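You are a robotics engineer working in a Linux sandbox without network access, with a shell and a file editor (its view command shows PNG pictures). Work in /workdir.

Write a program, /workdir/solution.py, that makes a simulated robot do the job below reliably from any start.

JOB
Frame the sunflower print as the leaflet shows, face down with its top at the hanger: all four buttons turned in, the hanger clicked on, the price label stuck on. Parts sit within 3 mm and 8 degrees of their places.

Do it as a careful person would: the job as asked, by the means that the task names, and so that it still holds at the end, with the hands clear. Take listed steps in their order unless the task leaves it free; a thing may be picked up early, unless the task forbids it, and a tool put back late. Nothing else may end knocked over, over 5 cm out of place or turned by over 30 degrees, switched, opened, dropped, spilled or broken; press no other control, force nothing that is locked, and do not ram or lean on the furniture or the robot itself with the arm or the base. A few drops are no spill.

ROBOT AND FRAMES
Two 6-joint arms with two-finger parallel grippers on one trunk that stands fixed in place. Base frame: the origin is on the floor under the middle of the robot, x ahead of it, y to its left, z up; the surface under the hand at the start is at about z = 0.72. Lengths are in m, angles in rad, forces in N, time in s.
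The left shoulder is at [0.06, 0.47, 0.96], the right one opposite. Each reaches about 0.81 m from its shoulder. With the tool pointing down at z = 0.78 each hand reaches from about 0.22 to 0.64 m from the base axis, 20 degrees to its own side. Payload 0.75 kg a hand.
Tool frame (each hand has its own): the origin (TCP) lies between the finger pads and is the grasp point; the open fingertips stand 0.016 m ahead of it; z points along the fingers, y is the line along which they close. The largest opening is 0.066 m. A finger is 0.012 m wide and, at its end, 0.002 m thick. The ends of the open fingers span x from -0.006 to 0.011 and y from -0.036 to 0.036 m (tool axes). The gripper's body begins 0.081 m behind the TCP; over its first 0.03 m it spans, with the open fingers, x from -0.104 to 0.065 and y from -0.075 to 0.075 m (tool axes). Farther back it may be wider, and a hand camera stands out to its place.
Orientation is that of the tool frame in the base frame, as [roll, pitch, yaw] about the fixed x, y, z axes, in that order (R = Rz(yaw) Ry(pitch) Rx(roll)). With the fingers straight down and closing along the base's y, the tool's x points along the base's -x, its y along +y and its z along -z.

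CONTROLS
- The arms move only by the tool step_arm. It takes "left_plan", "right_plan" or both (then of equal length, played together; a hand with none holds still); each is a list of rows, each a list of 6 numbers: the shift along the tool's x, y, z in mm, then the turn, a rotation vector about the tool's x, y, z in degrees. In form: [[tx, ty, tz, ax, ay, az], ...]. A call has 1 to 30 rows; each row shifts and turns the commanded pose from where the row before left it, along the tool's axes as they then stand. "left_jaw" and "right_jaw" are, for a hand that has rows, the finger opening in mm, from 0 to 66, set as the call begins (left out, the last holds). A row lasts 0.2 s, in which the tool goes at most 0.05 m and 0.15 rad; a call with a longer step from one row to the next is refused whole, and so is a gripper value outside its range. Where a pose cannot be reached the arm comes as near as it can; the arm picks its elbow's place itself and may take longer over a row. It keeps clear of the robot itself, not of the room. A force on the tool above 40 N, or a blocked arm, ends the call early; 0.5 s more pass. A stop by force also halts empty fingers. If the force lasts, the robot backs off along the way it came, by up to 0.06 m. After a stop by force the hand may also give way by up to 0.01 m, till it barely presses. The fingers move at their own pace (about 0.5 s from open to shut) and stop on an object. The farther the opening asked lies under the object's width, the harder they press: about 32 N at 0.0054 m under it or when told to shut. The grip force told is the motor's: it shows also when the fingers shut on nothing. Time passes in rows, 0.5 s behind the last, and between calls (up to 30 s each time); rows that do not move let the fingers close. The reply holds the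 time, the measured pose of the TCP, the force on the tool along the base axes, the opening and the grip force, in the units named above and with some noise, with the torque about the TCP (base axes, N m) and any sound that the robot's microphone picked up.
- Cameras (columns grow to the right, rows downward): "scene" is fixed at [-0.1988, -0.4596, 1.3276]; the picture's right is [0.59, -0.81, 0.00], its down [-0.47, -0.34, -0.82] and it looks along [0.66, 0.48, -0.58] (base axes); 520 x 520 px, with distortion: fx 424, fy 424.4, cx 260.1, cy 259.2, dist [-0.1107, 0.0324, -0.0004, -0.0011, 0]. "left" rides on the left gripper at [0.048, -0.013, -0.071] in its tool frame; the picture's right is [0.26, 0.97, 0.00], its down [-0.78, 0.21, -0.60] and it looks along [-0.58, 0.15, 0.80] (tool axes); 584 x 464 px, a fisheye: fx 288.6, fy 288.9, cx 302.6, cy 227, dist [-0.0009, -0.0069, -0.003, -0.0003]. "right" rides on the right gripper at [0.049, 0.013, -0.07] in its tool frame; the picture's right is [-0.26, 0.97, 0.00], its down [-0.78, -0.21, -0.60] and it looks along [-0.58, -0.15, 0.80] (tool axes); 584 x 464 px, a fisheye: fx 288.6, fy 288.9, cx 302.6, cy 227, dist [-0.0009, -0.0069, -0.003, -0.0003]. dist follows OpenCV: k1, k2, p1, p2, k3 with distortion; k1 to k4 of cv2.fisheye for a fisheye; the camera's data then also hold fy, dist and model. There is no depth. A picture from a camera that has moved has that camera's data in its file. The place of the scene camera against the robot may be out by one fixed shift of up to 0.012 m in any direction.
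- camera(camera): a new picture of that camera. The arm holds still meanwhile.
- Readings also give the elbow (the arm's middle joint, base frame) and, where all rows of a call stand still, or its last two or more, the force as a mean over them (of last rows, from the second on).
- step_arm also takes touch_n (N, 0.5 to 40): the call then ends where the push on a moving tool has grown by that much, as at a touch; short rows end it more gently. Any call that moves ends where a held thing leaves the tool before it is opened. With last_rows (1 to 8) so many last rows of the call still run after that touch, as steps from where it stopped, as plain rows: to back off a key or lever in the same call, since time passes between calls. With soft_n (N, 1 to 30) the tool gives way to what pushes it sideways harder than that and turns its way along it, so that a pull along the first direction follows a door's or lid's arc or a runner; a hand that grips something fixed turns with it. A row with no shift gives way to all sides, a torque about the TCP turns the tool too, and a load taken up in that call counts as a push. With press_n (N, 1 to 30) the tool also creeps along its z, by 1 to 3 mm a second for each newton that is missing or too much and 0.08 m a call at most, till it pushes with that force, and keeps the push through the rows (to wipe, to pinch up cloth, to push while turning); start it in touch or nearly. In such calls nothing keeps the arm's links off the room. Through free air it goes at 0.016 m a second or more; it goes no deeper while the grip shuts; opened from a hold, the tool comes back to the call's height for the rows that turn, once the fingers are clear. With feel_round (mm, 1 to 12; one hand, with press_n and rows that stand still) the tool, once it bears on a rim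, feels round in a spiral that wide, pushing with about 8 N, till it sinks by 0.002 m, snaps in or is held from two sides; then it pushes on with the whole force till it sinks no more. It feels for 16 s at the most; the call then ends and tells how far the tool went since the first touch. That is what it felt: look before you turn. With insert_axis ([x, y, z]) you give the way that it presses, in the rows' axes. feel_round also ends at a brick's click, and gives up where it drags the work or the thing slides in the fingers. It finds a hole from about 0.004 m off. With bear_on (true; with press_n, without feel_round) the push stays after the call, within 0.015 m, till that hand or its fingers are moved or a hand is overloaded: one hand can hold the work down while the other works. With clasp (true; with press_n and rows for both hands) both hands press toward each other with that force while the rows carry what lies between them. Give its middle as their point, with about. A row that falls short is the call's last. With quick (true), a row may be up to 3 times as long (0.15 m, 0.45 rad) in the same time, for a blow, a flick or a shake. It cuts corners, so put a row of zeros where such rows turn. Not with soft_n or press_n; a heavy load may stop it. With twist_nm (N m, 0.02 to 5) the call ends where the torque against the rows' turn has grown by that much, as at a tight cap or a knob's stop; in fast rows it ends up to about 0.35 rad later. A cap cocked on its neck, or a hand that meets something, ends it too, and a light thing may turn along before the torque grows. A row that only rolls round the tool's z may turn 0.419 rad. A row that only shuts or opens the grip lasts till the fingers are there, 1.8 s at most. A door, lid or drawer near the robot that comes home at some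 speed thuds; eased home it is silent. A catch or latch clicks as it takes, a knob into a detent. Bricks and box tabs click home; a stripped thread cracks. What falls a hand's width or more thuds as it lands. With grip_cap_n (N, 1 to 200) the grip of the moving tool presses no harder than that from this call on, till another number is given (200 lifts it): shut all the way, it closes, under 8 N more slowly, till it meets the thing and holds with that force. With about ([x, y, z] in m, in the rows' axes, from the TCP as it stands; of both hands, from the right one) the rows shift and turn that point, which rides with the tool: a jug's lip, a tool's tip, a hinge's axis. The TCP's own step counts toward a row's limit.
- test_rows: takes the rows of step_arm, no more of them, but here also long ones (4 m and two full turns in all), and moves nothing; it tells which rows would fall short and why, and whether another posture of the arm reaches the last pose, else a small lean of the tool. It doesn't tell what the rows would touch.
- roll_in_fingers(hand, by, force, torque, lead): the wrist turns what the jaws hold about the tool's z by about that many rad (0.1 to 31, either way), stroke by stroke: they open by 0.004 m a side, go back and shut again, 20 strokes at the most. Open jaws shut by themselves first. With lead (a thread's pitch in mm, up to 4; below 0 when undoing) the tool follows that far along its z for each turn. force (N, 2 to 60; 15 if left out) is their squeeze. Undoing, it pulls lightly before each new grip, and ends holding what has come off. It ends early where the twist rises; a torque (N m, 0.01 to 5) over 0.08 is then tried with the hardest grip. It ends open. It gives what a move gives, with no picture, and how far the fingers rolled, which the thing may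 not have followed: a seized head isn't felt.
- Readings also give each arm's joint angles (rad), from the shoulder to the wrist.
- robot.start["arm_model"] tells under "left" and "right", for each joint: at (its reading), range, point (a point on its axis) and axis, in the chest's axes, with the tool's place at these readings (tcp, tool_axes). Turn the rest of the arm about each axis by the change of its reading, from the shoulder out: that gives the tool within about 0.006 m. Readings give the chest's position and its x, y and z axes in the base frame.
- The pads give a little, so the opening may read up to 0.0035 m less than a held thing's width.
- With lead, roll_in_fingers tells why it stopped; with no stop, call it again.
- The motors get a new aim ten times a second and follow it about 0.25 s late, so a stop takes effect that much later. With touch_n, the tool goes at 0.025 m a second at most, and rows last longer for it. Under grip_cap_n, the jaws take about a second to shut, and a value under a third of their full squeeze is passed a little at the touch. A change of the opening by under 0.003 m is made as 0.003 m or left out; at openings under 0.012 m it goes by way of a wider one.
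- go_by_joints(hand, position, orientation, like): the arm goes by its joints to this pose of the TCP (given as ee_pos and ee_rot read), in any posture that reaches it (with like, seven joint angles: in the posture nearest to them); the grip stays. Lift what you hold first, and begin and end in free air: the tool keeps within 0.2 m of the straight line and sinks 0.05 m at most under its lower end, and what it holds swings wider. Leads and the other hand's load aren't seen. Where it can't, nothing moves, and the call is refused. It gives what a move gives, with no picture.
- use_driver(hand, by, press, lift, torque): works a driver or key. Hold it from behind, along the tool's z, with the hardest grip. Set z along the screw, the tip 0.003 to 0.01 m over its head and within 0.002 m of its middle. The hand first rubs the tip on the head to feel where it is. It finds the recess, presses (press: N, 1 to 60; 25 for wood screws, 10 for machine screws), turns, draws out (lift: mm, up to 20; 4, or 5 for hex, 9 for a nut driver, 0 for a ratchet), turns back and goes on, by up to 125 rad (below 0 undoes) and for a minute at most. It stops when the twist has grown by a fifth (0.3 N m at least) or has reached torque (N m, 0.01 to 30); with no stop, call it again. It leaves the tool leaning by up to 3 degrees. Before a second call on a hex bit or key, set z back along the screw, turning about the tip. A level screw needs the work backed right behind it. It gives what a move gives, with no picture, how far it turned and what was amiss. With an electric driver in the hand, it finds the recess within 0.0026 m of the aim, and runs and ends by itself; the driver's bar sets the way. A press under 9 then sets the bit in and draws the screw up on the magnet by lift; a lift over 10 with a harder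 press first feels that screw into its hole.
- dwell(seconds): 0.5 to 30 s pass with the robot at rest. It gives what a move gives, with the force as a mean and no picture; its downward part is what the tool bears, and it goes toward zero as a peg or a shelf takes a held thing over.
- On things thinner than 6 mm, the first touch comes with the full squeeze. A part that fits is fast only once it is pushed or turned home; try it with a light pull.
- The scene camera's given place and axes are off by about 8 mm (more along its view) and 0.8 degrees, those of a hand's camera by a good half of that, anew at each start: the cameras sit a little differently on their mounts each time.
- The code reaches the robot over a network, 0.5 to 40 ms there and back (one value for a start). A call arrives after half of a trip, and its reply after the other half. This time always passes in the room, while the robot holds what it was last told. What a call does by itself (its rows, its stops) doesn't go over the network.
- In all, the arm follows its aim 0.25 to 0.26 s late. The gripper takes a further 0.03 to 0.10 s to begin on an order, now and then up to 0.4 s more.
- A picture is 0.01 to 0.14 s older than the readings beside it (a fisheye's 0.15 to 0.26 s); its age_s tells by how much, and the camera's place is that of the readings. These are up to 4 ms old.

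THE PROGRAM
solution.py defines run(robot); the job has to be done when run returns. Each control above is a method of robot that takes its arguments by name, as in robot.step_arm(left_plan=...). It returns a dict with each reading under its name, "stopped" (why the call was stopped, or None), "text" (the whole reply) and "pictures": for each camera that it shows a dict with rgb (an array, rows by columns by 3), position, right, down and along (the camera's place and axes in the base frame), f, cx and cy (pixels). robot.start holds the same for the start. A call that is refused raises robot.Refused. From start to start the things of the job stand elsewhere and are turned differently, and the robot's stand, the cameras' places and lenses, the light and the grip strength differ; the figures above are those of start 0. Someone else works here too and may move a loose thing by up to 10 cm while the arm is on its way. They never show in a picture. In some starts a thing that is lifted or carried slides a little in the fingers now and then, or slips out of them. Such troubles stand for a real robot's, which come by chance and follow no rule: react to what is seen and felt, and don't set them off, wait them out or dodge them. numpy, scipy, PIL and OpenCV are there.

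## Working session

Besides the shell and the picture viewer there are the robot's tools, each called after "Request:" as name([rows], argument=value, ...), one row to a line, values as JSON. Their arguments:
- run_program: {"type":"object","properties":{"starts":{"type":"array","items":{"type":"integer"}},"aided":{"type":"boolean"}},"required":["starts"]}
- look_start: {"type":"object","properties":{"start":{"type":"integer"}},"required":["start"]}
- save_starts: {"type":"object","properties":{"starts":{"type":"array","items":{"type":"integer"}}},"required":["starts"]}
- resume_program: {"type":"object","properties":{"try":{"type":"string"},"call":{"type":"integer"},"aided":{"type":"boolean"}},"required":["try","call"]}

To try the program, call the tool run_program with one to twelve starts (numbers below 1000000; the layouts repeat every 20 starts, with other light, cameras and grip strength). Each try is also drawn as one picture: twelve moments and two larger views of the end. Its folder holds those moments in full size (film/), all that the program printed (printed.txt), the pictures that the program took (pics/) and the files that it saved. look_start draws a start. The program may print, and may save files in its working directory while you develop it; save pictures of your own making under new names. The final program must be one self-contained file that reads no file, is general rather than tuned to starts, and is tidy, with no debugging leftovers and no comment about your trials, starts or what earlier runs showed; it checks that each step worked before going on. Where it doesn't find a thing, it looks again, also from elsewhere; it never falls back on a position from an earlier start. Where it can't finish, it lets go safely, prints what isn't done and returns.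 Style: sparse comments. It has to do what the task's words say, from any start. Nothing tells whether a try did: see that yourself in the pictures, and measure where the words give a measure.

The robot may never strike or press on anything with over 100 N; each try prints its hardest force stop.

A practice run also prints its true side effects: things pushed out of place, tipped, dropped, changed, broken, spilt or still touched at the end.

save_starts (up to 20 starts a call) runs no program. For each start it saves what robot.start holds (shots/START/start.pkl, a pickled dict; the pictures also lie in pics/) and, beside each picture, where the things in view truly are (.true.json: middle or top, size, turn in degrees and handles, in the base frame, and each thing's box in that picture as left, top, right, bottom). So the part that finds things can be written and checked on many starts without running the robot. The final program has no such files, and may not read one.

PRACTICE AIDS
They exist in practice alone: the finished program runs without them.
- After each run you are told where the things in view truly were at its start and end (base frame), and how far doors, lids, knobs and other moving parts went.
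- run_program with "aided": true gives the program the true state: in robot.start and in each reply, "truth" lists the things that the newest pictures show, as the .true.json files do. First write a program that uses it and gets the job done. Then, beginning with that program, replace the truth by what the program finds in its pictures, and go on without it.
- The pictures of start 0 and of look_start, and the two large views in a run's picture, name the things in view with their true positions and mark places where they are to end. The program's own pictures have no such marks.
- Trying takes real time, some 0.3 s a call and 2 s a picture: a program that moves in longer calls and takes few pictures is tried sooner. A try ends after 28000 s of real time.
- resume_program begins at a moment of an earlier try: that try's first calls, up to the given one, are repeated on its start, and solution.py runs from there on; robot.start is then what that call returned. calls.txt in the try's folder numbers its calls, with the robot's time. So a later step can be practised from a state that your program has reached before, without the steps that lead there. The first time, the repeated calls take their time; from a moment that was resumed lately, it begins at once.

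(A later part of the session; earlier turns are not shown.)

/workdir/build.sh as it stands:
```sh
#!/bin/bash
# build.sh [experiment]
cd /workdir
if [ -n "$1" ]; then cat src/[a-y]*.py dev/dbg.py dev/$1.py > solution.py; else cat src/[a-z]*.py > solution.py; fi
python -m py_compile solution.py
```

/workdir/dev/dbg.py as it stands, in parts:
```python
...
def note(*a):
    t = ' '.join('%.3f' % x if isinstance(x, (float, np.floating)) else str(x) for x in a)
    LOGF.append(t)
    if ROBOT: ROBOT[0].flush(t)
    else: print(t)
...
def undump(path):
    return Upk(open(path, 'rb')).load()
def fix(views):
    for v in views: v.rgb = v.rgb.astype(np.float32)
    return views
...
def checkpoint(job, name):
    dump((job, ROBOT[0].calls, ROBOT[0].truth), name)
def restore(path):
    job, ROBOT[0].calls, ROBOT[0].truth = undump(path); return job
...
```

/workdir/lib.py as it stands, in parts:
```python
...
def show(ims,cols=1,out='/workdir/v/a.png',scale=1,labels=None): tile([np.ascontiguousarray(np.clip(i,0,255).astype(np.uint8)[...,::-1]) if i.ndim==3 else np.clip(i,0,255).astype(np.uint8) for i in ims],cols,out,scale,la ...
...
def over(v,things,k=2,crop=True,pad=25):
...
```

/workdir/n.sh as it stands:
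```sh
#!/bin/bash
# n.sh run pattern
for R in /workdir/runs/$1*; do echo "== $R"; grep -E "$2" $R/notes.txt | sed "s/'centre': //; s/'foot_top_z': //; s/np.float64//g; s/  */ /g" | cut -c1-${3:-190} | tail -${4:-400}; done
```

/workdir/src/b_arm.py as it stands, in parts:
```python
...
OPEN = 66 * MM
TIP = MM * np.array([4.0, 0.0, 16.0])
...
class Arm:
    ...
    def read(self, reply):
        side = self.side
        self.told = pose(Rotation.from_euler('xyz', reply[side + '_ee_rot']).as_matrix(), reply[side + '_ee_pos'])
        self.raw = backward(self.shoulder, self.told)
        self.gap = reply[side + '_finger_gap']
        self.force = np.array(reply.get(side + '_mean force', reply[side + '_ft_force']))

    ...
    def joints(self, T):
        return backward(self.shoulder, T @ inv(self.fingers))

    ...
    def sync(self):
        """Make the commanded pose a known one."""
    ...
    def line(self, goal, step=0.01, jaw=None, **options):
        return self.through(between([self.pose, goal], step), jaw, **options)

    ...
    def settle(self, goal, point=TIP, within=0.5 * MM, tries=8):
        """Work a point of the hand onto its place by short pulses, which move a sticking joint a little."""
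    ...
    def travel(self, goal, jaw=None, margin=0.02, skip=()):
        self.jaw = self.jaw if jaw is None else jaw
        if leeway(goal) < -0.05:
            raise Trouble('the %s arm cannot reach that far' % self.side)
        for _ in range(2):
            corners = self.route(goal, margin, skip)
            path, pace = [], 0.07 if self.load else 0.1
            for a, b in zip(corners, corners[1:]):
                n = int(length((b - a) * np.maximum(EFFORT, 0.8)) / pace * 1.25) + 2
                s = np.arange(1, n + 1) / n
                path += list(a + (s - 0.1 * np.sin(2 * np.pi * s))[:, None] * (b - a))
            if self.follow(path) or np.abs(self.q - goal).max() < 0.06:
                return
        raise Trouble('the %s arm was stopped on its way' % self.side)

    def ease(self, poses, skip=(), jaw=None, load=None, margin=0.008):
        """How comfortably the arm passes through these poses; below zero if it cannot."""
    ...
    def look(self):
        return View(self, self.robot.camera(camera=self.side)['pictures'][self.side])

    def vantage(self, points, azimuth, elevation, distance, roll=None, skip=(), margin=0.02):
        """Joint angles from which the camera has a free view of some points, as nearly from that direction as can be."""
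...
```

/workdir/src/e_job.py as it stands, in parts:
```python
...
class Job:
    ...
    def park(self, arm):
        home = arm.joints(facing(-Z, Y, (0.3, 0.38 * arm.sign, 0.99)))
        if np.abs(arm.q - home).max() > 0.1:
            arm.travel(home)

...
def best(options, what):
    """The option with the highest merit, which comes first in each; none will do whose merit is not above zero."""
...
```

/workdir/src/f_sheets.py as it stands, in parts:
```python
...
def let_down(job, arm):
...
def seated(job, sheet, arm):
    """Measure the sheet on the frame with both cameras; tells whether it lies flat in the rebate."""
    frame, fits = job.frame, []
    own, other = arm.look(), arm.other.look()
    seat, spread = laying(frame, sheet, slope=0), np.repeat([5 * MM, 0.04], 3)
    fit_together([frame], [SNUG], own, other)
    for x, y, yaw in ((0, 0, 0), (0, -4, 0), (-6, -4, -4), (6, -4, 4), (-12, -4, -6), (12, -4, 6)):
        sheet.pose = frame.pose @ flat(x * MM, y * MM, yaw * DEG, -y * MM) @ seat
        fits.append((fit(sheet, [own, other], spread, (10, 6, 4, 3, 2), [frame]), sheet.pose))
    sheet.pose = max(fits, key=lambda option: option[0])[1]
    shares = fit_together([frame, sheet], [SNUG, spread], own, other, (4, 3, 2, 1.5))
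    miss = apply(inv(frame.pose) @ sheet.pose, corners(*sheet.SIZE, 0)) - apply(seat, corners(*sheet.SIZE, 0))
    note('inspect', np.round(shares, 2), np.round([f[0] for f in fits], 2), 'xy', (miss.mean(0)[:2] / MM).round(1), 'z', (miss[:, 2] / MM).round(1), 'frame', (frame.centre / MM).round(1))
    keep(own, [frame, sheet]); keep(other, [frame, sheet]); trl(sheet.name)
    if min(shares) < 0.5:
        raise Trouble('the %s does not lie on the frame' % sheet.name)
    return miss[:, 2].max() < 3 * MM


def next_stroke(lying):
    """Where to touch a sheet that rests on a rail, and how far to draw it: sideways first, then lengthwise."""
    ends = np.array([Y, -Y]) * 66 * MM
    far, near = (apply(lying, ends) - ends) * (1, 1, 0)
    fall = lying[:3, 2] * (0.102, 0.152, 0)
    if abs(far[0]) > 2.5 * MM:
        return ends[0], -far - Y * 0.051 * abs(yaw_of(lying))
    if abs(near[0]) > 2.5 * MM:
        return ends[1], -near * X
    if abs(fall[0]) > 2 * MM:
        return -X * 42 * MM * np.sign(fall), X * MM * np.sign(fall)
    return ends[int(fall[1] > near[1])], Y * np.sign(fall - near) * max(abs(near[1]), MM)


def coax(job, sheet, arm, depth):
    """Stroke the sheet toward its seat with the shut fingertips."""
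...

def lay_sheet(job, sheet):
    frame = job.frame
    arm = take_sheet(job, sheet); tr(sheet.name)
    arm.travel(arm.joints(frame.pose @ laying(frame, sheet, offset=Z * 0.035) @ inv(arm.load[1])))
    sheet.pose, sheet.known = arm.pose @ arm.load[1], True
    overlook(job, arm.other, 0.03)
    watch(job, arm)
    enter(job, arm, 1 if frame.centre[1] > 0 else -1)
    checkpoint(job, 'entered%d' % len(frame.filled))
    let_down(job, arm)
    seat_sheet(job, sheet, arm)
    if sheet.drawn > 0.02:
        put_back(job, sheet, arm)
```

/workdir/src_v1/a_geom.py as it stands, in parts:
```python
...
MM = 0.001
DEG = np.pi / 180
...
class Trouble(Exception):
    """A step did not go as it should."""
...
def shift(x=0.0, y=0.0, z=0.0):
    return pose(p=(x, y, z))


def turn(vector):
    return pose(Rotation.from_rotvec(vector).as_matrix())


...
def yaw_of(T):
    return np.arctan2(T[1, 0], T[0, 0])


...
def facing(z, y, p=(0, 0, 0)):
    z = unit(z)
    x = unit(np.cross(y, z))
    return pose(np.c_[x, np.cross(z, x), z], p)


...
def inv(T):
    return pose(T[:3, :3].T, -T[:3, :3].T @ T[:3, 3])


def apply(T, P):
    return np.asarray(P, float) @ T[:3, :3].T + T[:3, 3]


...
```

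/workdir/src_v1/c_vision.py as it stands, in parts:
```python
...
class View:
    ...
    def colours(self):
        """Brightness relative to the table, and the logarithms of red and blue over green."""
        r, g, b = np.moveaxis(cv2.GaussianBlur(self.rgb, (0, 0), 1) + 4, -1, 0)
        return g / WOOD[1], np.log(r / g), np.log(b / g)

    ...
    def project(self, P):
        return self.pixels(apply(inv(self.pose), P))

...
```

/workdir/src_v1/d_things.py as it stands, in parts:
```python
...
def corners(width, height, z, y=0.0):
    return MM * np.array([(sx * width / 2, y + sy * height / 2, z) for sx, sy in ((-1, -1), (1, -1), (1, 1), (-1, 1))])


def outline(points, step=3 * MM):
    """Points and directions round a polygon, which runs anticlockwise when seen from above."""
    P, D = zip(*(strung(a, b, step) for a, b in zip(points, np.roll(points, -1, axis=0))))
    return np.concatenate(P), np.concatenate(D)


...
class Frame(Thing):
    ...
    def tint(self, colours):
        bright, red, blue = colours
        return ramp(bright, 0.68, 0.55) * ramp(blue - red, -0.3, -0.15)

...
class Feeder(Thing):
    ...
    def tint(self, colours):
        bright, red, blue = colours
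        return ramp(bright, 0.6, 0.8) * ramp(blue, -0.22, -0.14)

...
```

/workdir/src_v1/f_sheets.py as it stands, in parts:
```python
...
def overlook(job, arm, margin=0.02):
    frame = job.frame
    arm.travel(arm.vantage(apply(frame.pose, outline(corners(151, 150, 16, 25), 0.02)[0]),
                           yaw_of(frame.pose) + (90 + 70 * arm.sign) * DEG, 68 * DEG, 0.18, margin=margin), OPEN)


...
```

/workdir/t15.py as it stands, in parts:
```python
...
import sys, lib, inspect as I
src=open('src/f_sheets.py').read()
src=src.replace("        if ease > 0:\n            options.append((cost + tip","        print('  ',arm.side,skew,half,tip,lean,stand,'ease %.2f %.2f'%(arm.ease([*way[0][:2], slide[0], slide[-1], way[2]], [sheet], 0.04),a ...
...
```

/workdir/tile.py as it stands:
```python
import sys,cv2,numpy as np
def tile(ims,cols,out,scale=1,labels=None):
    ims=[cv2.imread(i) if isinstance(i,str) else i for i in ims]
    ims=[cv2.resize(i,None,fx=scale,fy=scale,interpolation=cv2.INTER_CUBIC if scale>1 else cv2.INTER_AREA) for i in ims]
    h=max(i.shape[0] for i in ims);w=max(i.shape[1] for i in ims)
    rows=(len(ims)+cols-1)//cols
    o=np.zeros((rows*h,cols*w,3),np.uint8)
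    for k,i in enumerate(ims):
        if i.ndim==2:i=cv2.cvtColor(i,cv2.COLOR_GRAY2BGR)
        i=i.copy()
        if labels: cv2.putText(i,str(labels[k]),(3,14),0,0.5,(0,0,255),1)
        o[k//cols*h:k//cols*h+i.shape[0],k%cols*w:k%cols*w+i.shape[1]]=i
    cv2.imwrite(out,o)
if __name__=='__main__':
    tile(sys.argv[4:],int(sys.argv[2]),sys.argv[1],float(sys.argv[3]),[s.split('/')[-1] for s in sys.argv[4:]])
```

Request:
run_program(starts=[6,17,1], aided=true)

```text
start 6: the program ran to its end; ended at 855 s after 458 calls; force stops 0; side effects: none; picture: runs/051_start6/film.png
truly, at the start (base frame, m): picture frame middle [0.445, -0.083, 0.728], turned -29.0 degrees; glass pane middle [0.371, 0.345, 0.802], turned -79.0 degrees; window mat middle [0.439, -0.308, 0.802], turned -93.0 degrees; sunflower print middle [0.579, 0.309, 0.802], turned -83.0 degrees; backing board middle [0.527, -0.297, 0.802], turned -91.0 degrees; price label middle [0.255, -0.284, 0.795], turned -92.0 degrees; picture hanger middle [0.394, 0.122, 0.725], turned -97.0 degrees; label feeder middle [0.3, -0.286, 0.757], turned -92.0 degrees; sheet holder middle [0.437, -0.308, 0.731], turned -93.0 degrees; top turn button middle [0.449, -0.183, 0.741], turned to 0.0 degrees (shut 0.0, open 90.0); left turn button middle [0.393, -0.051, 0.741], turned to 0.0 degrees (shut 0.0, open 90.0); sheet holder middle [0.527, -0.297, 0.731], turned -91.0 degrees; bottom turn button middle [0.469, 0.002, 0.741], turned to 0.0 degrees (shut 0.0, open 90.0); right turn button middle [0.497, -0.114, 0.741], turned to 0.0 degrees (shut 0.0, open 90.0); hanger block middle [0.29, 0.29, 0.729], turned -90.0 degrees; sheet holder middle [0.372, 0.345, 0.731], turned -79.0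 degrees
truly, at the end (base frame, m): picture frame middle [0.474, 0.009, 0.728], turned -89.0 degrees; window mat middle [0.473, 0.009, 0.729], turned -89.0 degrees; sunflower print middle [0.473, 0.009, 0.731], turned -89.0 degrees; backing board middle [0.473, 0.009, 0.733], turned -89.0 degrees; price label middle [0.474, 0.009, 0.736], turned -90.0 degrees; picture hanger middle [0.382, 0.008, 0.738], turned 90.0 degrees; top turn button middle [0.399, -0.034, 0.741], turned to 90.0 degrees (shut 0.0, open 90.0); right turn button middle [0.463, -0.042, 0.741], turned to 86.8 degrees (shut 0.0, open 90.0); left turn button middle [0.484, 0.06, 0.741], turned to 84.2 degrees (shut 0.0, open 90.0); bottom turn button middle [0.55, 0.02, 0.741], turned to 90.0 degrees (shut 0.0, open 90.0); framing leaflet middle [0.73, -0.075, 0.853], turned -85.0 degrees; sheet holder middle [0.582, 0.309, 0.731], turned -83.0 degrees; hanger block middle [0.29, 0.29, 0.729], turned -90.0 degrees; label feeder middle [0.3, -0.286, 0.757], turned -92.0 degrees; sheet holder middle [0.437, -0.308, 0.731], turned -93.0 degrees; sheet holder middle [0.527, -0.297, 0.731], turned -90.0 degrees
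truly, parts that move: top turn button turns from 0 (shut) to 90 (open) degrees: 0 at the start, 0 to 90 on the way, 90 at the end; left turn button turns from 0 (shut) to 90 (open) degrees: 0 at the start, 0 to 84.2 on the way, 84.2 at the end; bottom turn button turns from 0 (shut) to 90 (open) degrees: 0 at the start, 0 to 90 on the way, 90 at the end; right turn button turns from 0 (shut) to 90 (open) degrees: 0 at the start, 0 to 86.8 on the way, 86.8 at the end

start 17: the program ran to its end; ended at 670 s after 290 calls; force stops 0; side effects: none; picture: runs/051_start17/film.png
truly, at the start (base frame, m): picture frame middle [0.445, -0.052, 0.728], turned -66.0 degrees; glass pane middle [0.446, 0.35, 0.802], turned -121.0 degrees; window mat middle [0.444, -0.316, 0.802], turned -61.0 degrees; sunflower print middle [0.565, 0.314, 0.802], turned -87.0 degrees; backing board middle [0.661, -0.25, 0.802], turned -117.0 degrees; price label middle [0.249, -0.332, 0.795], turned -90.0 degrees; picture hanger middle [0.399, 0.235, 0.725], turned 56.0 degrees; label feeder middle [0.294, -0.332, 0.757], turned -90.0 degrees; sheet holder middle [0.442, -0.317, 0.731], turned -61.0 degrees; top turn button middle [0.389, -0.135, 0.741], turned to 0.0 degrees (shut 0.0, open 90.0); right turn button middle [0.468, -0.108, 0.741], turned to 0.0 degrees (shut 0.0, open 90.0); left turn button middle [0.422, 0.004, 0.741], turned to 0.0 degrees (shut 0.0, open 90.0); bottom turn button middle [0.515, 0.002, 0.741], turned to 0.0 degrees (shut 0.0, open 90.0); hanger block middle [0.34, 0.29, 0.729], turned -90.0 degrees; sheet holder middle [0.661, -0.25, 0.731], turned -117.0 degrees; sheet holder middle [0.447, 0.349, 0.731], turned -121.0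 degrees
truly, at the end (base frame, m): picture frame middle [0.41, -0.002, 0.728], turned -93.0 degrees; sunflower print middle [0.41, -0.002, 0.731], turned -93.0 degrees; backing board middle [0.408, -0.001, 0.738], turned -92.0 degrees; price label middle [0.249, -0.332, 0.795], turned -90.0 degrees; picture hanger middle [0.399, 0.235, 0.725], turned 56.0 degrees; top turn button middle [0.322, -0.05, 0.741], turned to 0.0 degrees (shut 0.0, open 90.0); right turn button middle [0.405, -0.063, 0.741], turned to 0.0 degrees (shut 0.0, open 90.0); left turn button middle [0.416, 0.058, 0.741], turned to 0.0 degrees (shut 0.0, open 90.0); bottom turn button middle [0.497, 0.013, 0.741], turned to 0.0 degrees (shut 0.0, open 90.0); hanger block middle [0.34, 0.29, 0.729], turned -90.0 degrees; framing leaflet middle [0.741, 0.102, 0.853], turned -89.0 degrees; sheet holder middle [0.566, 0.315, 0.731], turned -87.0 degrees; label feeder middle [0.294, -0.332, 0.757], turned -90.0 degrees; sheet holder middle [0.446, 0.35, 0.731], turned -119.0 degrees; sheet holder middle [0.442, -0.317, 0.731], turned -61.0 degrees; sheet holder middle [0.639, -0.239, 0.731], turned -117.0 degrees
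truly, parts that move: top turn button turns from 0 (shut) to 90 (open) degrees: 0 at the start, 0 to 0 on the way, 0 at the end; right turn button turns from 0 (shut) to 90 (open) degrees: 0 at the start, 0 to 0 on the way, 0 at the end; left turn button turns from 0 (shut) to 90 (open) degrees: 0 at the start, 0 to 0 on the way, 0 at the end; bottom turn button turns from 0 (shut) to 90 (open) degrees: 0 at the start, 0 to 0 on the way, 0 at the end

start 1: the program ran to its end; ended at 498 s after 241 calls; force stops 0; side effects: none; picture: runs/051_start1/film.png
truly, at the start (base frame, m): picture frame middle [0.363, -0.024, 0.728], turned -47.0 degrees; glass pane middle [0.394, 0.353, 0.802], turned -73.0 degrees; window mat middle [0.442, -0.27, 0.802], turned -90.0 degrees; sunflower print middle [0.517, 0.417, 0.802], turned -87.0 degrees; backing board middle [0.527, -0.32, 0.802], turned -94.0 degrees; price label middle [0.26, -0.308, 0.795], turned -59.0 degrees; picture hanger middle [0.308, 0.223, 0.725], turned 50.0 degrees; left turn button middle [0.323, 0.022, 0.741], turned to 0.0 degrees (shut 0.0, open 90.0); bottom turn button middle [0.412, 0.049, 0.741], turned to 0.0 degrees (shut 0.0, open 90.0); label feeder middle [0.299, -0.285, 0.757], turned -59.0 degrees; sheet holder middle [0.44, -0.27, 0.731], turned -90.0 degrees; right turn button middle [0.403, -0.07, 0.741], turned to 0.0 degrees (shut 0.0, open 90.0); sheet holder middle [0.527, -0.32, 0.731], turned -94.0 degrees; top turn button middle [0.336, -0.12, 0.741], turned to 0.0 degrees (shut 0.0, open 90.0); hanger block middle [0.29, 0.34, 0.729], turned -90.0 degrees; sheet holder middle [0.395, 0.353, 0.731], turned -73.0 degrees
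truly, at the end (base frame, m): picture frame middle [0.415, 0.004, 0.728], turned -85.0 degrees; sunflower print middle [0.415, 0.004, 0.731], turned -85.0 degrees; backing board middle [0.415, 0.005, 0.733], turned -85.0 degrees; picture hanger middle [0.308, 0.223, 0.725], turned 50.0 degrees; top turn button middle [0.344, -0.044, 0.741], turned to 90.0 degrees (shut 0.0, open 90.0); right turn button middle [0.419, -0.056, 0.741], turned to 0.0 degrees (shut 0.0, open 90.0); left turn button middle [0.412, 0.065, 0.741], turned to 0.0 degrees (shut 0.0, open 90.0); bottom turn button middle [0.49, 0.021, 0.741], turned to 90.0 degrees (shut 0.0, open 90.0); label feeder middle [0.299, -0.285, 0.757], turned -59.0 degrees; sheet holder middle [0.439, -0.27, 0.731], turned -90.0 degrees; hanger block middle [0.29, 0.34, 0.729], turned -90.0 degrees; sheet holder middle [0.395, 0.353, 0.731], turned -73.0 degrees; sheet holder middle [0.518, 0.417, 0.731], turned -87.0 degrees; sheet holder middle [0.526, -0.32, 0.731], turned -94.0 degrees; framing leaflet middle [0.71, 0.18, 0.853], turned -88.0 degrees
truly, parts that move: left turn button turns from 0 (shut) to 90 (open) degrees: 0 at the start, 0 to 0 on the way, 0 at the end; bottom turn button turns from 0 (shut) to 90 (open) degrees: 0 at the start, 0 to 90 on the way, 90 at the end; right turn button turns from 0 (shut) to 90 (open) degrees: 0 at the start, 0 to 0 on the way, 0 at the end; top turn button turns from 0 (shut) to 90 (open) degrees: 0 at the start, 0 to 90 on the way, 90 at the end
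```

```bash
cd /workdir; ./n.sh 051 'inspect|coax|STOP|SOUND|CRASH|DONE|dumped [fbhl]|label miss|placed' 170
```

```text
== /workdir/runs/051_start1
[96 207s] inspect [0.99 1. ] [1. 1. 0.3 0.63 0.39 0.61] xy [0.1 0.4] z [0.4 0.4 0. 0.1] frame [404.5 4.5 720.5]
[134 278s] inspect [0.99 0.86] [0.88 0.88 0.88 0.88 0.9 0.62] xy [ 0.2 -0.3] z [1.3 1.1 0.4 0.5] frame [406.3 3.9 719.6]
[169 352s] inspect [1. 1.] [1. 1. 1. 1. 1. 1.] xy [ 0.1 -0.1] z [0.6 1.1 0.8 0.3] frame [408. 0.4 721. ]
[210 430s] inspect [0.92 1. ] [1. 1. 0.9 0.96 0.86 1. ] xy [-0.6 0.2] z [ 0.4 0.2 -0.2 -0. ] frame [417.2 6.7 720.6]
[212 442s] dumped filled
[241 498s] CRASH Trouble the top button is not where it was [('turn_button', 1501), ('look_from', 1480)]
[241 498s] dumped lags
== /workdir/runs/051_start17
[90 197s] inspect [0.99 1. ] [1. 1. 0.78 1. 0.97 0.54] xy [-0.6 0.4] z [0.6 0.7 0.3 0.2] frame [405.1 -1.8 720.3]
[129 280s] inspect [0.97 0.92] [0.91 0.9 0.9 0.9 0.9 0.18] xy [ 0.1 -0.2] z [2. 1.4 0.5 1.1] frame [408. 1.3 720.4]
[172 366s] inspect [0.95 1. ] [1. 1. 1. 1. 1. 1.] xy [0.1 0.7] z [0.6 1.1 0.9 0.5] frame [405.4 -5.9 720.1]
[212 452s] inspect [0.93 0.9 ] [0.88 0.88 0.88 0.88 0.87 0.39] xy [-0.5 -3. ] z [4. 4.5 5.7 5.3] frame [414. -0.7 720.4]
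[221 472s] coax [-5.5261 62.8122 19.0111] [ 5.5185 -0.6795 -0. ] 0.876
[228 490s] inspect [0.93 0.9 ] [0.89 0.89 0.88 0.89 0.73 0.38] xy [ 0.5 -3.1] z [4. 4.4 5.5 5.2] frame [413.6 -1.1 720. ]
[234 508s] coax [-4.1336 62.7353 18.9698] [ 4.1279 -0.3117 -0. ] 0.847
[241 526s] inspect [0.91 0.88] [0.87 0.87 0.87 0.87 0.76 0.37] xy [ 1.4 -3.1] z [4. 4.3 5.5 5.2] frame [413.6 -1.1 720.1]
[245 542s] coax [-2.9468 62.7366 18.9572] [ 2.9417 -0.0581 -0. ] 0.970
[252 560s] inspect [0.88 0.93] [0.93 0.93 0.93 0.93 0.93 0.37] xy [-0.9 -3.2] z [4. 4.3 5.1 4.9] frame [413.7 -1.3 719.9]
[256 576s] coax [ 0.4665 -69.224 19.6592] [-0. 3.2325 0. ] 0.588
[263 596s] inspect [0.87 0.93] [0.94 0.95 0.95 0.95 0.95 0.39] xy [-0.9 -3. ] z [4.1 4.3 5.2 5. ] frame [413.6 -1.1 720.2]
[267 612s] coax [ 0.5201 -68.9458 19.7554] [-0. 2.9549 0. ] 0.893
[274 631s] inspect [0.89 0.93] [0.94 0.94 0.94 0.94 0.94 0.4 ] xy [-1.3 -2.5] z [4.2 4.3 5.3 5.2] frame [413.9 -0.8 720.2]
[283 652s] coax [-2.7157 63.444 19.0185] [ 2.7131 1.473 -0. ] 1.690
[290 670s] inspect [0.91 0.97] [0.98 0.98 0.98 0.98 0.98 0.42] xy [-0.9 -2. ] z [4.2 4.3 5.4 5.3] frame [413.8 -1. 720. ]
[290 670s] CRASH Trouble the backing board did not sink into the frame [('lay_sheet', 1440), ('seat_sheet', 1422)]
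[290 670s] dumped lags
== /workdir/runs/051_start6
[87 202s] inspect [0.98 0.97] [0.97 0.97 0.8 0.65 0.43 0.66] xy [0.2 0.3] z [0.6 0.4 0.5 0.7] frame [403.1 1.2 720.8]
[128 283s] inspect [1. 0.9] [0.92 0.92 0.92 0.92 0.92 0.16] xy [ 0.4 -0.4] z [2.1 1.5 0.2 0.8] frame [401.6 4.6 719.2]
[164 362s] inspect [0.94 1. ] [1. 1. 1. 1. 1. 1.] xy [ 0.1 -0.2] z [0.6 1.3 1.2 0.6] frame [401.4 -3.8 720. ]
[213 454s] inspect [0.84 0.98] [0.98 0.98 0.98 0.98 0.98 0.14] xy [0.9 1.1] z [-0.7 -1.7 0.5 1.6] frame [405.9 2.1 718.8]
[216 472s] dumped filled
[291 610s] dumped buttoned
[326 671s] dumped hanger_taken
[369 723s] placed [0.91 0.93] [-0.2 0.1 1.4 26.6 13.1 8.8]
[377 747s] SOUND heard: snap
[381 756s] dumped hung
[401 787s] dumped label_taken
[458 855s] label miss 1.000 [0.5692 0.4111] -0.704
[458 855s] CRASH Trouble the spot to press is out of reach [('stick_label', 1788), ('dab', 1162), ('best', 1061)]
[458 855s] dumped lags
```

```bash
cd /workdir && awk '/find backing/{f=1} f' runs/051_start17/notes.txt | grep -E 'watch|settle|true in|stroked|coax|best' | sed "s/np.float64//g; s/  */ /g" | cut -c1-190; python - <<'E'
from lib import *
K=undump('/workdir/runs/051_start17/kept.pkl')
print([(i,[t.name[:5] for t in k[1]]) for i,k in enumerate(K) if any('back' in t.name for t in k[1])][:16])
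E
```

```text
[193 428s] watch [0.96 0.92] [ 2.8 1.3 -2.3 16.2 -24. 50.4] corners [[-42.2, 78.3, 42.0], [59.6, 73.6, 42.7]] frame [406.4 -5.4 723.8] -88.949
[195 432s] settle 0.233
[197 432s] watch [0.92 0.86] [ 0.2 -1. 3.5 -23.8 8.7 -3.6] corners [[-45.3, 67.2, 17.1], [56.2, 67.5, 27.5]] frame [406.9 -4. 720.4] -88.601
[201 436s] settle 0.449
[203 436s] watch [0.91 0.84] [ 0. -0.8 0.3 10.2 4.7 -6.8] corners [[-47.7, 70.3, 12.1], [54.0, 71.0, 20.5]] frame [406.9 -3.9 720.4] -88.580
[206 440s] watch [0.98 0.73] [-0.1 1. -1. 27.7 -2.2 -5.9] corners [[-53.0, 75.8, 15.5], [49.0, 76.1, 14.7]] frame [409.8 -1.2 720. ] -88.161
[212 452s] true in frame backing board [-0.8 -3. 18. ] 5.000 0 [0.736, 0.739] [0.41, -0.002, 0.728] -93.000
[213 458s] best the backing board 0.028
[221 472s] coax [-5.5261 62.8122 19.0111] [ 5.5185 -0.6795 -0. ] 0.876
[222 475s] stroked [ 1.9913 62.9449 19.0657] [ 3.9624 61.6438 15.0111]
[228 490s] true in frame backing board [ 0.2 -3. 18. ] 4.000 0 [0.736, 0.739] [0.41, -0.002, 0.728] -93.000
[229 496s] best the backing board 0.026
[234 508s] coax [-4.1336 62.7353 18.9698] [ 4.1279 -0.3117 -0. ] 0.847
[235 510s] stroked [ 3.2997 63.4726 19.7516] [ 4.9801 62.0471 13.9698]
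[241 526s] true in frame backing board [ 1.2 -2.9 18. ] 4.000 0 [0.736, 0.739] [0.41, -0.002, 0.728] -93.000
[242 532s] best the backing board 0.027
[245 542s] coax [-2.9468 62.7366 18.9572] [ 2.9417 -0.0581 -0. ] 0.970
[246 545s] stroked [ 1.8184 63.4623 18.8816] [ 4.9939 62.5797 13.9572]
[252 560s] true in frame backing board [-0.8 -4. 18. ] 1.000 0 [0.736, 0.739] [0.41, -0.002, 0.728] -93.000
[253 566s] best the backing board 0.058
[256 576s] coax [ 0.4665 -69.224 19.6592] [-0. 3.2325 0. ] 0.588
[257 579s] stroked [ -2.154 -60.2188 20.8852] [ 0.4665 -59.9915 13.6592]
[263 596s] true in frame backing board [-0.8 -3. 18. ] 1.000 0 [0.736, 0.739] [0.41, -0.002, 0.728] -93.000
[264 601s] best the backing board 0.059
[267 612s] coax [ 0.5201 -68.9458 19.7554] [-0. 2.9549 0. ] 0.893
[268 615s] stroked [ -4.3914 -60.6462 20.6524] [ 0.5201 -59.9909 13.7554]
[274 631s] true in frame backing board [-0.8 -3. 18. ] 1.000 0 [0.736, 0.739] [0.41, -0.002, 0.728] -93.000
[275 637s] best the backing board 0.025
[283 652s] coax [-2.7157 63.444 19.0185] [ 2.7131 1.473 -0. ] 1.690
[284 655s] stroked [ 2.0688 69.2243 18.8914] [ 6.1492 68.2569 12.0185]
[290 670s] true in frame backing board [-0.9 -2. 18. ] 1.000 0 [0.736, 0.739] [0.41, -0.002, 0.728] -93.000
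[(38, ['backi']), (39, ['backi']), (40, ['backi']), (41, ['frame', 'backi']), (42, ['frame', 'backi']), (43, ['frame', 'backi']), (44, ['frame', 'backi']), (45, ['frame', 'backi']), (46, ['frame', 'backi']), (47, ['frame', 'backi']), (48, ['frame', 'backi']), (49, ['frame', 'backi']), (50, ['frame', 'backi']), (51, ['frame', 'backi']), (52, ['frame', 'backi']), (53, ['frame', 'backi'])]
```

```bash
cd /workdir && rm -f v/a.png; python - <<'E'
from lib import *
K=undump('/workdir/runs/051_start17/kept.pkl')
ims=[]
for i in (45,46,47,48,49,50):
    v,t,n=K[i]; fix([v]); c=v.project(apply(t[0].pose,MM*np.array([0,60,14.])))
    im=over(v,t,2,crop=False); u,w=(c*2).astype(int); ims.append(im[max(w-220,0):w+220,max(u-200,0):u+200])
show(ims,3,labels=[45,46,47,48,49,50])
E
```

```text
(no output)
```

View /workdir/v/a.png

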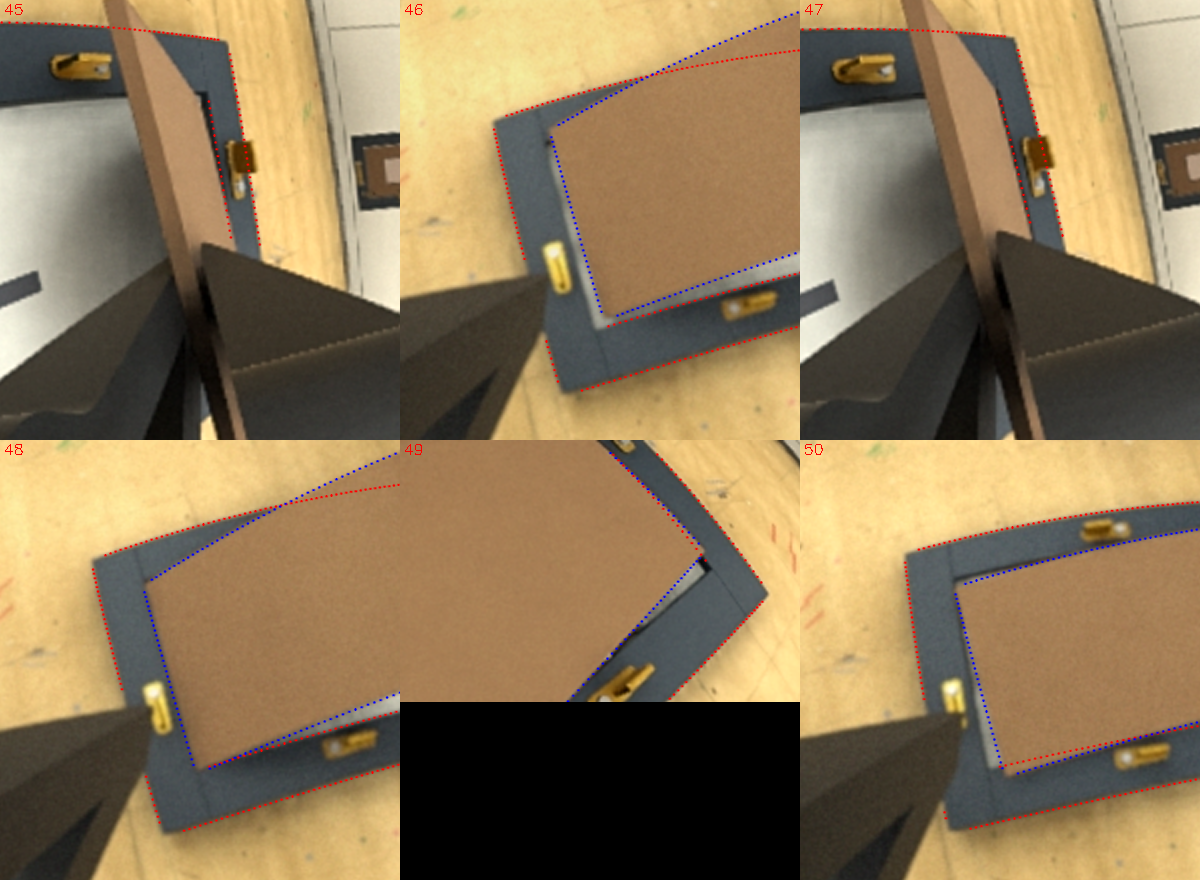

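```bash
cd /workdir && grep "dumped entered" runs/051_start17/notes.txt; python - <<'E'
s=open('src/f_sheets.py').read()
a=s.index('def next_stroke('); b=s.index('def lay_sheet(')
s=s[:a]+'''def coax(job, sheet, arm, outward, height):
    """Slide both fingertips over a rail, pushing the sheet's edge off it."""
    frame, options = job.frame, []
    wall = np.abs(outward[:2]) @ frame.REBATE / 2 * MM
    edge = max(apply(inv(frame.pose) @ sheet.pose, corners(*sheet.SIZE, 0)) @ outward)
    jaw = OPEN if outward[0] else 0.046
    for half, lean in itertools.product((1, -1), (0, 10, 20, 30)):
        touch = turn(np.cross(Z, outward) * -lean * DEG) @ facing(-Z, np.cross(Z, outward) * half)
        touch = touch @ shift(*-TIP + X * 5.5 * MM * np.sign(touch[:3, 0] @ outward))
        steps = (edge + 5 * MM, 0.035), (edge + 5 * MM, height + MM), (wall - 1.5 * MM, height), (wall + 5 * MM, 0.035)
        poses = [frame.pose @ shift(*outward * far + Z * (frame.TOP * MM + up)) @ touch for far, up in steps]
        options.append((arm.ease(poses, [frame], jaw, margin=0) * (1 - lean / 35), poses))
    above, start, end, away = best(options, 'the %s' % sheet.name)[0]
    arm.travel(arm.joints(above), jaw, 0.01)
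    arm.line(start, 0.006)
    note('coax', outward, edge / MM, arm.settle(start, within=0.7 * MM) / MM)
    arm.line(end, 0.002, free=False)
    note('stroked', apply(inv(frame.pose) @ arm.pose, TIP) / MM, apply(inv(frame.pose) @ end, TIP) / MM)
    arm.line(away)


def seat_sheet(job, sheet, arm):
    frame, lookout, heights = job.frame, arm.q, [0, -1, 0.5, -2, 0, -1, 1]
    sides, urge = np.array([X, -X, Y, -Y]), np.array([3.0, 3.0, 1.0, 1.0])
    while not seated(job, sheet, arm):
        if not heights:
            raise Trouble('the %s did not sink into the frame' % sheet.name)
        rim = apply(inv(frame.pose) @ sheet.pose, corners(*sheet.SIZE, 0))
        over = (rim @ sides.T).max(0) - np.repeat(frame.REBATE, 2) / 2 * MM
        raised = (rim[:, 2] - rim[:, 2].mean()) @ (rim @ sides.T > 0)
        k = ((over + 0.3 * raised) * urge).argmax()
        urge[k] /= 2
        job.park(arm.other)
        coax(job, sheet, arm, sides[k], heights.pop(0) * MM)
        arm.travel(lookout, OPEN)
        overlook(job, arm.other, 0.03)
    frame.filled.append(sheet)


'''+s[b:]
open('src/f_sheets.py','w').write(s)
E
cat > dev/r6.py <<'E'
@experiment
def run(robot):
    job = restore('/workdir/runs/051_start17/entered3.pkl')
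    arm = job.left if job.left.load else job.right
    sheet = arm.load[0]
    let_down(job, arm)
    seat_sheet(job, sheet, arm)
    for a in job.arms: job.park(a)
    checkpoint(job, 'filled')
E
./build.sh r6
```

```text
[84 186s] dumped entered0
[123 269s] dumped entered1
[166 354s] dumped entered2
[206 440s] dumped entered3
```

Request:
resume_program(try="051_start17", call=206, aided=true)

```text
start 17: the program ran to its end; ended at 468 s after 9 calls; force stops 0; side effects: none; picture: runs/052_start17/film.png
truly, at the start (base frame, m): picture frame middle [0.445, -0.052, 0.728], turned -66.0 degrees; glass pane middle [0.446, 0.35, 0.802], turned -121.0 degrees; window mat middle [0.444, -0.316, 0.802], turned -61.0 degrees; sunflower print middle [0.565, 0.314, 0.802], turned -87.0 degrees; backing board middle [0.661, -0.25, 0.802], turned -117.0 degrees; price label middle [0.249, -0.332, 0.795], turned -90.0 degrees; picture hanger middle [0.399, 0.235, 0.725], turned 56.0 degrees; label feeder middle [0.294, -0.332, 0.757], turned -90.0 degrees; sheet holder middle [0.442, -0.317, 0.731], turned -61.0 degrees; top turn button middle [0.389, -0.135, 0.741], turned to 0.0 degrees (shut 0.0, open 90.0); right turn button middle [0.468, -0.108, 0.741], turned to 0.0 degrees (shut 0.0, open 90.0); left turn button middle [0.422, 0.004, 0.741], turned to 0.0 degrees (shut 0.0, open 90.0); bottom turn button middle [0.515, 0.002, 0.741], turned to 0.0 degrees (shut 0.0, open 90.0); hanger block middle [0.34, 0.29, 0.729], turned -90.0 degrees; sheet holder middle [0.661, -0.25, 0.731], turned -117.0 degrees; sheet holder middle [0.447, 0.349, 0.731], turned -121.0 degrees
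truly, at the end (base frame, m): picture frame middle [0.408, 0.0, 0.728], turned -92.0 degrees; sunflower print middle [0.409, 0.0, 0.731], turned -92.0 degrees; backing board middle [0.409, 0.0, 0.733], turned -92.0 degrees; price label middle [0.249, -0.332, 0.795], turned -90.0 degrees; picture hanger middle [0.399, 0.235, 0.725], turned 56.0 degrees; label feeder middle [0.294, -0.332, 0.757], turned -90.0 degrees; hanger block middle [0.34, 0.29, 0.729], turned -90.0 degrees; sheet holder middle [0.446, 0.35, 0.731], turned -119.0 degrees; sheet holder middle [0.442, -0.317, 0.731], turned -61.0 degrees; sheet holder middle [0.566, 0.315, 0.731], turned -87.0 degrees; top turn button middle [0.321, -0.049, 0.741], turned to 0.0 degrees (shut 0.0, open 90.0); left turn button middle [0.412, 0.061, 0.741], turned to 0.0 degrees (shut 0.0, open 90.0); right turn button middle [0.405, -0.06, 0.741], turned to 0.0 degrees (shut 0.0, open 90.0)
truly, parts that move: top turn button turns from 0 (shut) to 90 (open) degrees: 0 at the start, 0 to 0 on the way, 0 at the end; right turn button turns from 0 (shut) to 90 (open) degrees: 0 at the start, 0 to 0 on the way, 0 at the end; left turn button turns from 0 (shut) to 90 (open) degrees: 0 at the start, 0 to 0 on the way, 0 at the end; bottom turn button turns from 0 (shut) to 90 (open) degrees: 0 at the start, 0 to 0 on the way, 0 at the end
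```

```bash
cd /workdir && ./n.sh 052 'true in|inspect|coax|stroked|STOP|SOUND|CRASH|best' 190; ./n.sh 051_start1/ 'frame 0|button' 150 8
```

```text
== /workdir/runs/052_start17
[212 452s] inspect [0.83 1. ] [1. 1. 1. 1. 1. 0.24] xy [0.5 1.1] z [-1.8 -0.6 2.1 0.9] frame [412. 1.3 720.2]
[212 452s] true in frame backing board [-0. 1. 13.] 0.000 0 [0.732, 0.735] [0.408, 0.0, 0.728] -92.000
== /workdir/runs/051_start1/calls.txt
== /workdir/runs/051_start1/entered0.pkl
== /workdir/runs/051_start1/entered1.pkl
== /workdir/runs/051_start1/entered2.pkl
== /workdir/runs/051_start1/entered3.pkl
== /workdir/runs/051_start1/filled.pkl
== /workdir/runs/051_start1/film
== /workdir/runs/051_start1/film.png
== /workdir/runs/051_start1/kept.pkl
== /workdir/runs/051_start1/lags.pkl
== /workdir/runs/051_start1/notes.txt
== /workdir/runs/051_start1/pics
== /workdir/runs/051_start1/printed.txt
== /workdir/runs/051_start1/solution.py
== /workdir/runs/051_start1/squared.pklgrep: /workdir/runs/051_start1/calls.txt/notes.txt: Not a directory
grep: /workdir/runs/051_start1/entered0.pkl/notes.txt: Not a directory
grep: /workdir/runs/051_start1/entered1.pkl/notes.txt: Not a directory
grep: /workdir/runs/051_start1/entered2.pkl/notes.txt: Not a directory
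grep: /workdir/runs/051_start1/entered3.pkl/notes.txt: Not a directory
grep: /workdir/runs/051_start1/filled.pkl/notes.txt: Not a directory
grep: /workdir/runs/051_start1/film/notes.txt: No such file or directory
grep: /workdir/runs/051_start1/film.png/notes.txt: Not a directory
grep: /workdir/runs/051_start1/kept.pkl/notes.txt: Not a directory
grep: /workdir/runs/051_start1/lags.pkl/notes.txt: Not a directory
grep: /workdir/runs/051_start1/notes.txt/notes.txt: Not a directory
grep: /workdir/runs/051_start1/pics/notes.txt: No such file or directory
grep: /workdir/runs/051_start1/printed.txt/notes.txt: Not a directory
grep: /workdir/runs/051_start1/solution.py/notes.txt: Not a directory
grep: /workdir/runs/051_start1/squared.pkl/notes.txt: Not a directory
```

```bash
cd /workdir && python - <<'E'
s=open('src/f_sheets.py').read()
s=s.replace('''    frame, fits = job.frame, []
    own, other = arm.look(), arm.other.look()
''','''    frame, fits = job.frame, []
    rim = apply(frame.pose, outline(corners(120, 170, 16), 0.03)[0])
    arm.travel(arm.vantage(rim, yaw_of(frame.pose) + (-90 - 35 * arm.sign) * DEG, 48 * DEG, 0.2), OPEN)
    overlook(job, arm.other)
    own, other = arm.look(), arm.other.look()
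''')
s=s.replace('''        arm.travel(lookout, OPEN)
        overlook(job, arm.other, 0.03)
    frame.filled''','''    frame.filled''').replace("frame, lookout, heights = job.frame, arm.q, [","frame, heights = job.frame, [")
open('src/f_sheets.py','w').write(s)
s=open('src/b_arm.py').read()
s=s.replace('''            raise Trouble('the %s arm cannot reach that far' % self.side)
        for _ in range(2):
''','''            raise Trouble('the %s arm cannot reach that far' % self.side)
        for _ in range(2):
''')
open('src/b_arm.py','w').write(s)
E
cat > n.sh <<'E'
#!/bin/bash
# n.sh run pattern width tail
for R in $(ls -d /workdir/runs/$1 /workdir/runs/${1}_start* 2>/dev/null); do echo "== ${R##*/}"; grep -E "$2" $R/notes.txt | sed "s/'centre': //; s/'foot_top_z': //; s/np.float64//g; s/  */ /g" | cut -c1-${3:-190} | tail -${4:-400}; done
E
cat > dev/r7.py <<'E'
@experiment
def run(robot):
    job = restore('/workdir/runs/051_start17/entered3.pkl')
    arm = job.left if job.left.load else job.right
    sheet = arm.load[0]
    arm.load, sheet.known, sheet.contrast, arm.jaw = None, False, (0.5, 0.5, -0.4), OPEN
    arm.read(robot.start); arm.sync()
    seat_sheet(job, sheet, arm)
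E
./build.sh r7; ./n.sh 051_start1 'frame 0|button ' 150 8
```

```text
== 051_start1
[214 449s] button bottom 0.979 0.274 true 0.000
[225 466s] frame 0.979 [0.33, 0.33] [415.3308 4.699 720.7333] -85.451
[225 466s] button bottom 1.000 91.853 true 90.000
[226 473s] best the top button 0.624
[228 478s] frame 0.810 [0.96, 0.96] [415.5461 5.3921 720.6151] -85.559
[228 478s] button top 1.000 -0.588 true 0.000
[241 498s] frame 0.133 [0.53, 0.53] [414.9768 7.6292 720.0882] -83.948
[241 498s] CRASH Trouble the top button is not where it was [('turn_button', 1501), ('look_from', 1480)]
```

Request:
resume_program(try="051_start17", call=210, aided=true)

```text
start 17: the program ran to its end; ended at 582 s after 58 calls; force stops 0; side effects: none; picture: runs/053_start17/film.png
truly, at the start (base frame, m): picture frame middle [0.445, -0.052, 0.728], turned -66.0 degrees; glass pane middle [0.446, 0.35, 0.802], turned -121.0 degrees; window mat middle [0.444, -0.316, 0.802], turned -61.0 degrees; sunflower print middle [0.565, 0.314, 0.802], turned -87.0 degrees; backing board middle [0.661, -0.25, 0.802], turned -117.0 degrees; price label middle [0.249, -0.332, 0.795], turned -90.0 degrees; picture hanger middle [0.399, 0.235, 0.725], turned 56.0 degrees; label feeder middle [0.294, -0.332, 0.757], turned -90.0 degrees; sheet holder middle [0.442, -0.317, 0.731], turned -61.0 degrees; top turn button middle [0.389, -0.135, 0.741], turned to 0.0 degrees (shut 0.0, open 90.0); right turn button middle [0.468, -0.108, 0.741], turned to 0.0 degrees (shut 0.0, open 90.0); left turn button middle [0.422, 0.004, 0.741], turned to 0.0 degrees (shut 0.0, open 90.0); bottom turn button middle [0.515, 0.002, 0.741], turned to 0.0 degrees (shut 0.0, open 90.0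); hanger block middle [0.34, 0.29, 0.729], turned -90.0 degrees; sheet holder middle [0.661, -0.25, 0.731], turned -117.0 degrees; sheet holder middle [0.447, 0.349, 0.731], turned -121.0 degrees
truly, at the end (base frame, m): picture frame middle [0.411, -0.001, 0.728], turned -93.0 degrees; sunflower print middle [0.411, -0.002, 0.731], turned -93.0 degrees; backing board middle [0.41, -0.001, 0.733], turned -93.0 degrees; price label middle [0.249, -0.332, 0.795], turned -90.0 degrees; picture hanger middle [0.399, 0.235, 0.725], turned 56.0 degrees; top turn button middle [0.323, -0.049, 0.741], turned to 0.0 degrees (shut 0.0, open 90.0); left turn button middle [0.416, 0.059, 0.741], turned to 0.0 degrees (shut 0.0, open 90.0); bottom turn button middle [0.497, 0.014, 0.741], turned to 0.0 degrees (shut 0.0, open 90.0); right turn button middle [0.406, -0.062, 0.741], turned to 0.0 degrees (shut 0.0, open 90.0); hanger block middle [0.34, 0.29, 0.729], turned -90.0 degrees; framing leaflet middle [0.741, 0.102, 0.853], turned -89.0 degrees; sheet holder middle [0.566, 0.315, 0.731], turned -87.0 degrees; sheet holder middle [0.446, 0.35, 0.731], turned -119.0 degrees; label feeder middle [0.294, -0.332, 0.757], turned -90.0 degrees; sheet holder middle [0.442, -0.317, 0.731], turned -61.0 degrees; sheet holder middle [0.639, -0.239, 0.731], turned -117.0 degrees
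truly, parts that move: top turn button turns from 0 (shut) to 90 (open) degrees: 0 at the start, 0 to 0 on the way, 0 at the end; right turn button turns from 0 (shut) to 90 (open) degrees: 0 at the start, 0 to 0 on the way, 0 at the end; left turn button turns from 0 (shut) to 90 (open) degrees: 0 at the start, 0 to 0 on the way, 0 at the end; bottom turn button turns from 0 (shut) to 90 (open) degrees: 0 at the start, 0 to 0 on the way, 0 at the end
```

```bash
cd /workdir && ./n.sh 053 'true in|inspect|coax|stroked|STOP|SOUND|CRASH|best' 190
```

```text
== 053_start17
[212 462s] inspect [0.9 0.91] [0.85 0.85 0.86 0.85 0.88 0.84] xy [-0.8 -3. ] z [4. 5.1 6.1 5. ] frame [413.6 -0.5 719.7]
[212 462s] true in frame backing board [-0.8 -3. 18. ] 5.000 0 [0.736, 0.739] [0.41, -0.002, 0.728] -93.000
[213 468s] best the backing board 0.119
[224 488s] coax [-1. -0. -0.] 57.741 1.429
[225 491s] stroked [-55.5954 1.4506 19.2018] [-55.3183 0. 17.8811]
[231 506s] inspect [0.91 0.87] [0.4 0.81 0.81 0.81 0.38 0.81] xy [ 4.6 -4.3] z [4.3 4.2 5.4 5.6] frame [413.7 -0. 719.9]
[231 506s] true in frame backing board [ 4.3 -4.8 18. ] 2.000 0 [0.736, 0.739] [0.41, -0.002, 0.728] -93.000
[232 512s] best the backing board 0.451
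[243 530s] coax [1. 0. 0.] 58.171 2.565
[244 532s] stroked [56.4638 1.7383 17.6887] [55.65 0. 15. ]
[250 547s] inspect [0.86 0.89] [0.88 0.88 0.88 0.88 0.88 0.88] xy [-0.5 -2.5] z [ 0.1 -0. 5.1 5.3] frame [413.8 0.8 719.5]
[250 547s] true in frame backing board [ 0.2 -3. 15. ] 0.000 2 [0.732, 0.739] [0.41, -0.001, 0.728] -93.000
[251 553s] best the backing board 0.438
[258 567s] coax [-0. -1. -0.] 78.500 0.697
[259 568s] stroked [ -1.8022 -80.8617 18.1091] [ -0. -80.575 16.5 ]
[264 582s] inspect [0.81 1. ] [1. 1. 1. 1. 1. 1.] xy [-0.4 -0.4] z [0.2 0.5 0.4 0.1] frame [413.8 0.7 720.2]
[264 582s] true in frame backing board [ 0.1 -1. 13. ] 0.000 0 [0.732, 0.735] [0.411, -0.001, 0.728] -93.000
```

```bash
cd /workdir && rm -f v/a.png; python - <<'E'
from lib import *
K=undump('/workdir/runs/051_start1/kept.pkl')
ims=[]
for i in (-3,-1):
    v,t,n=K[i]; fix([v]); ims.append(over(v,t,1,crop=False)); ims.append(255*t[0].tint(v.colours())*v.free)
show(ims,2)
E
```

```text
(no output)
```

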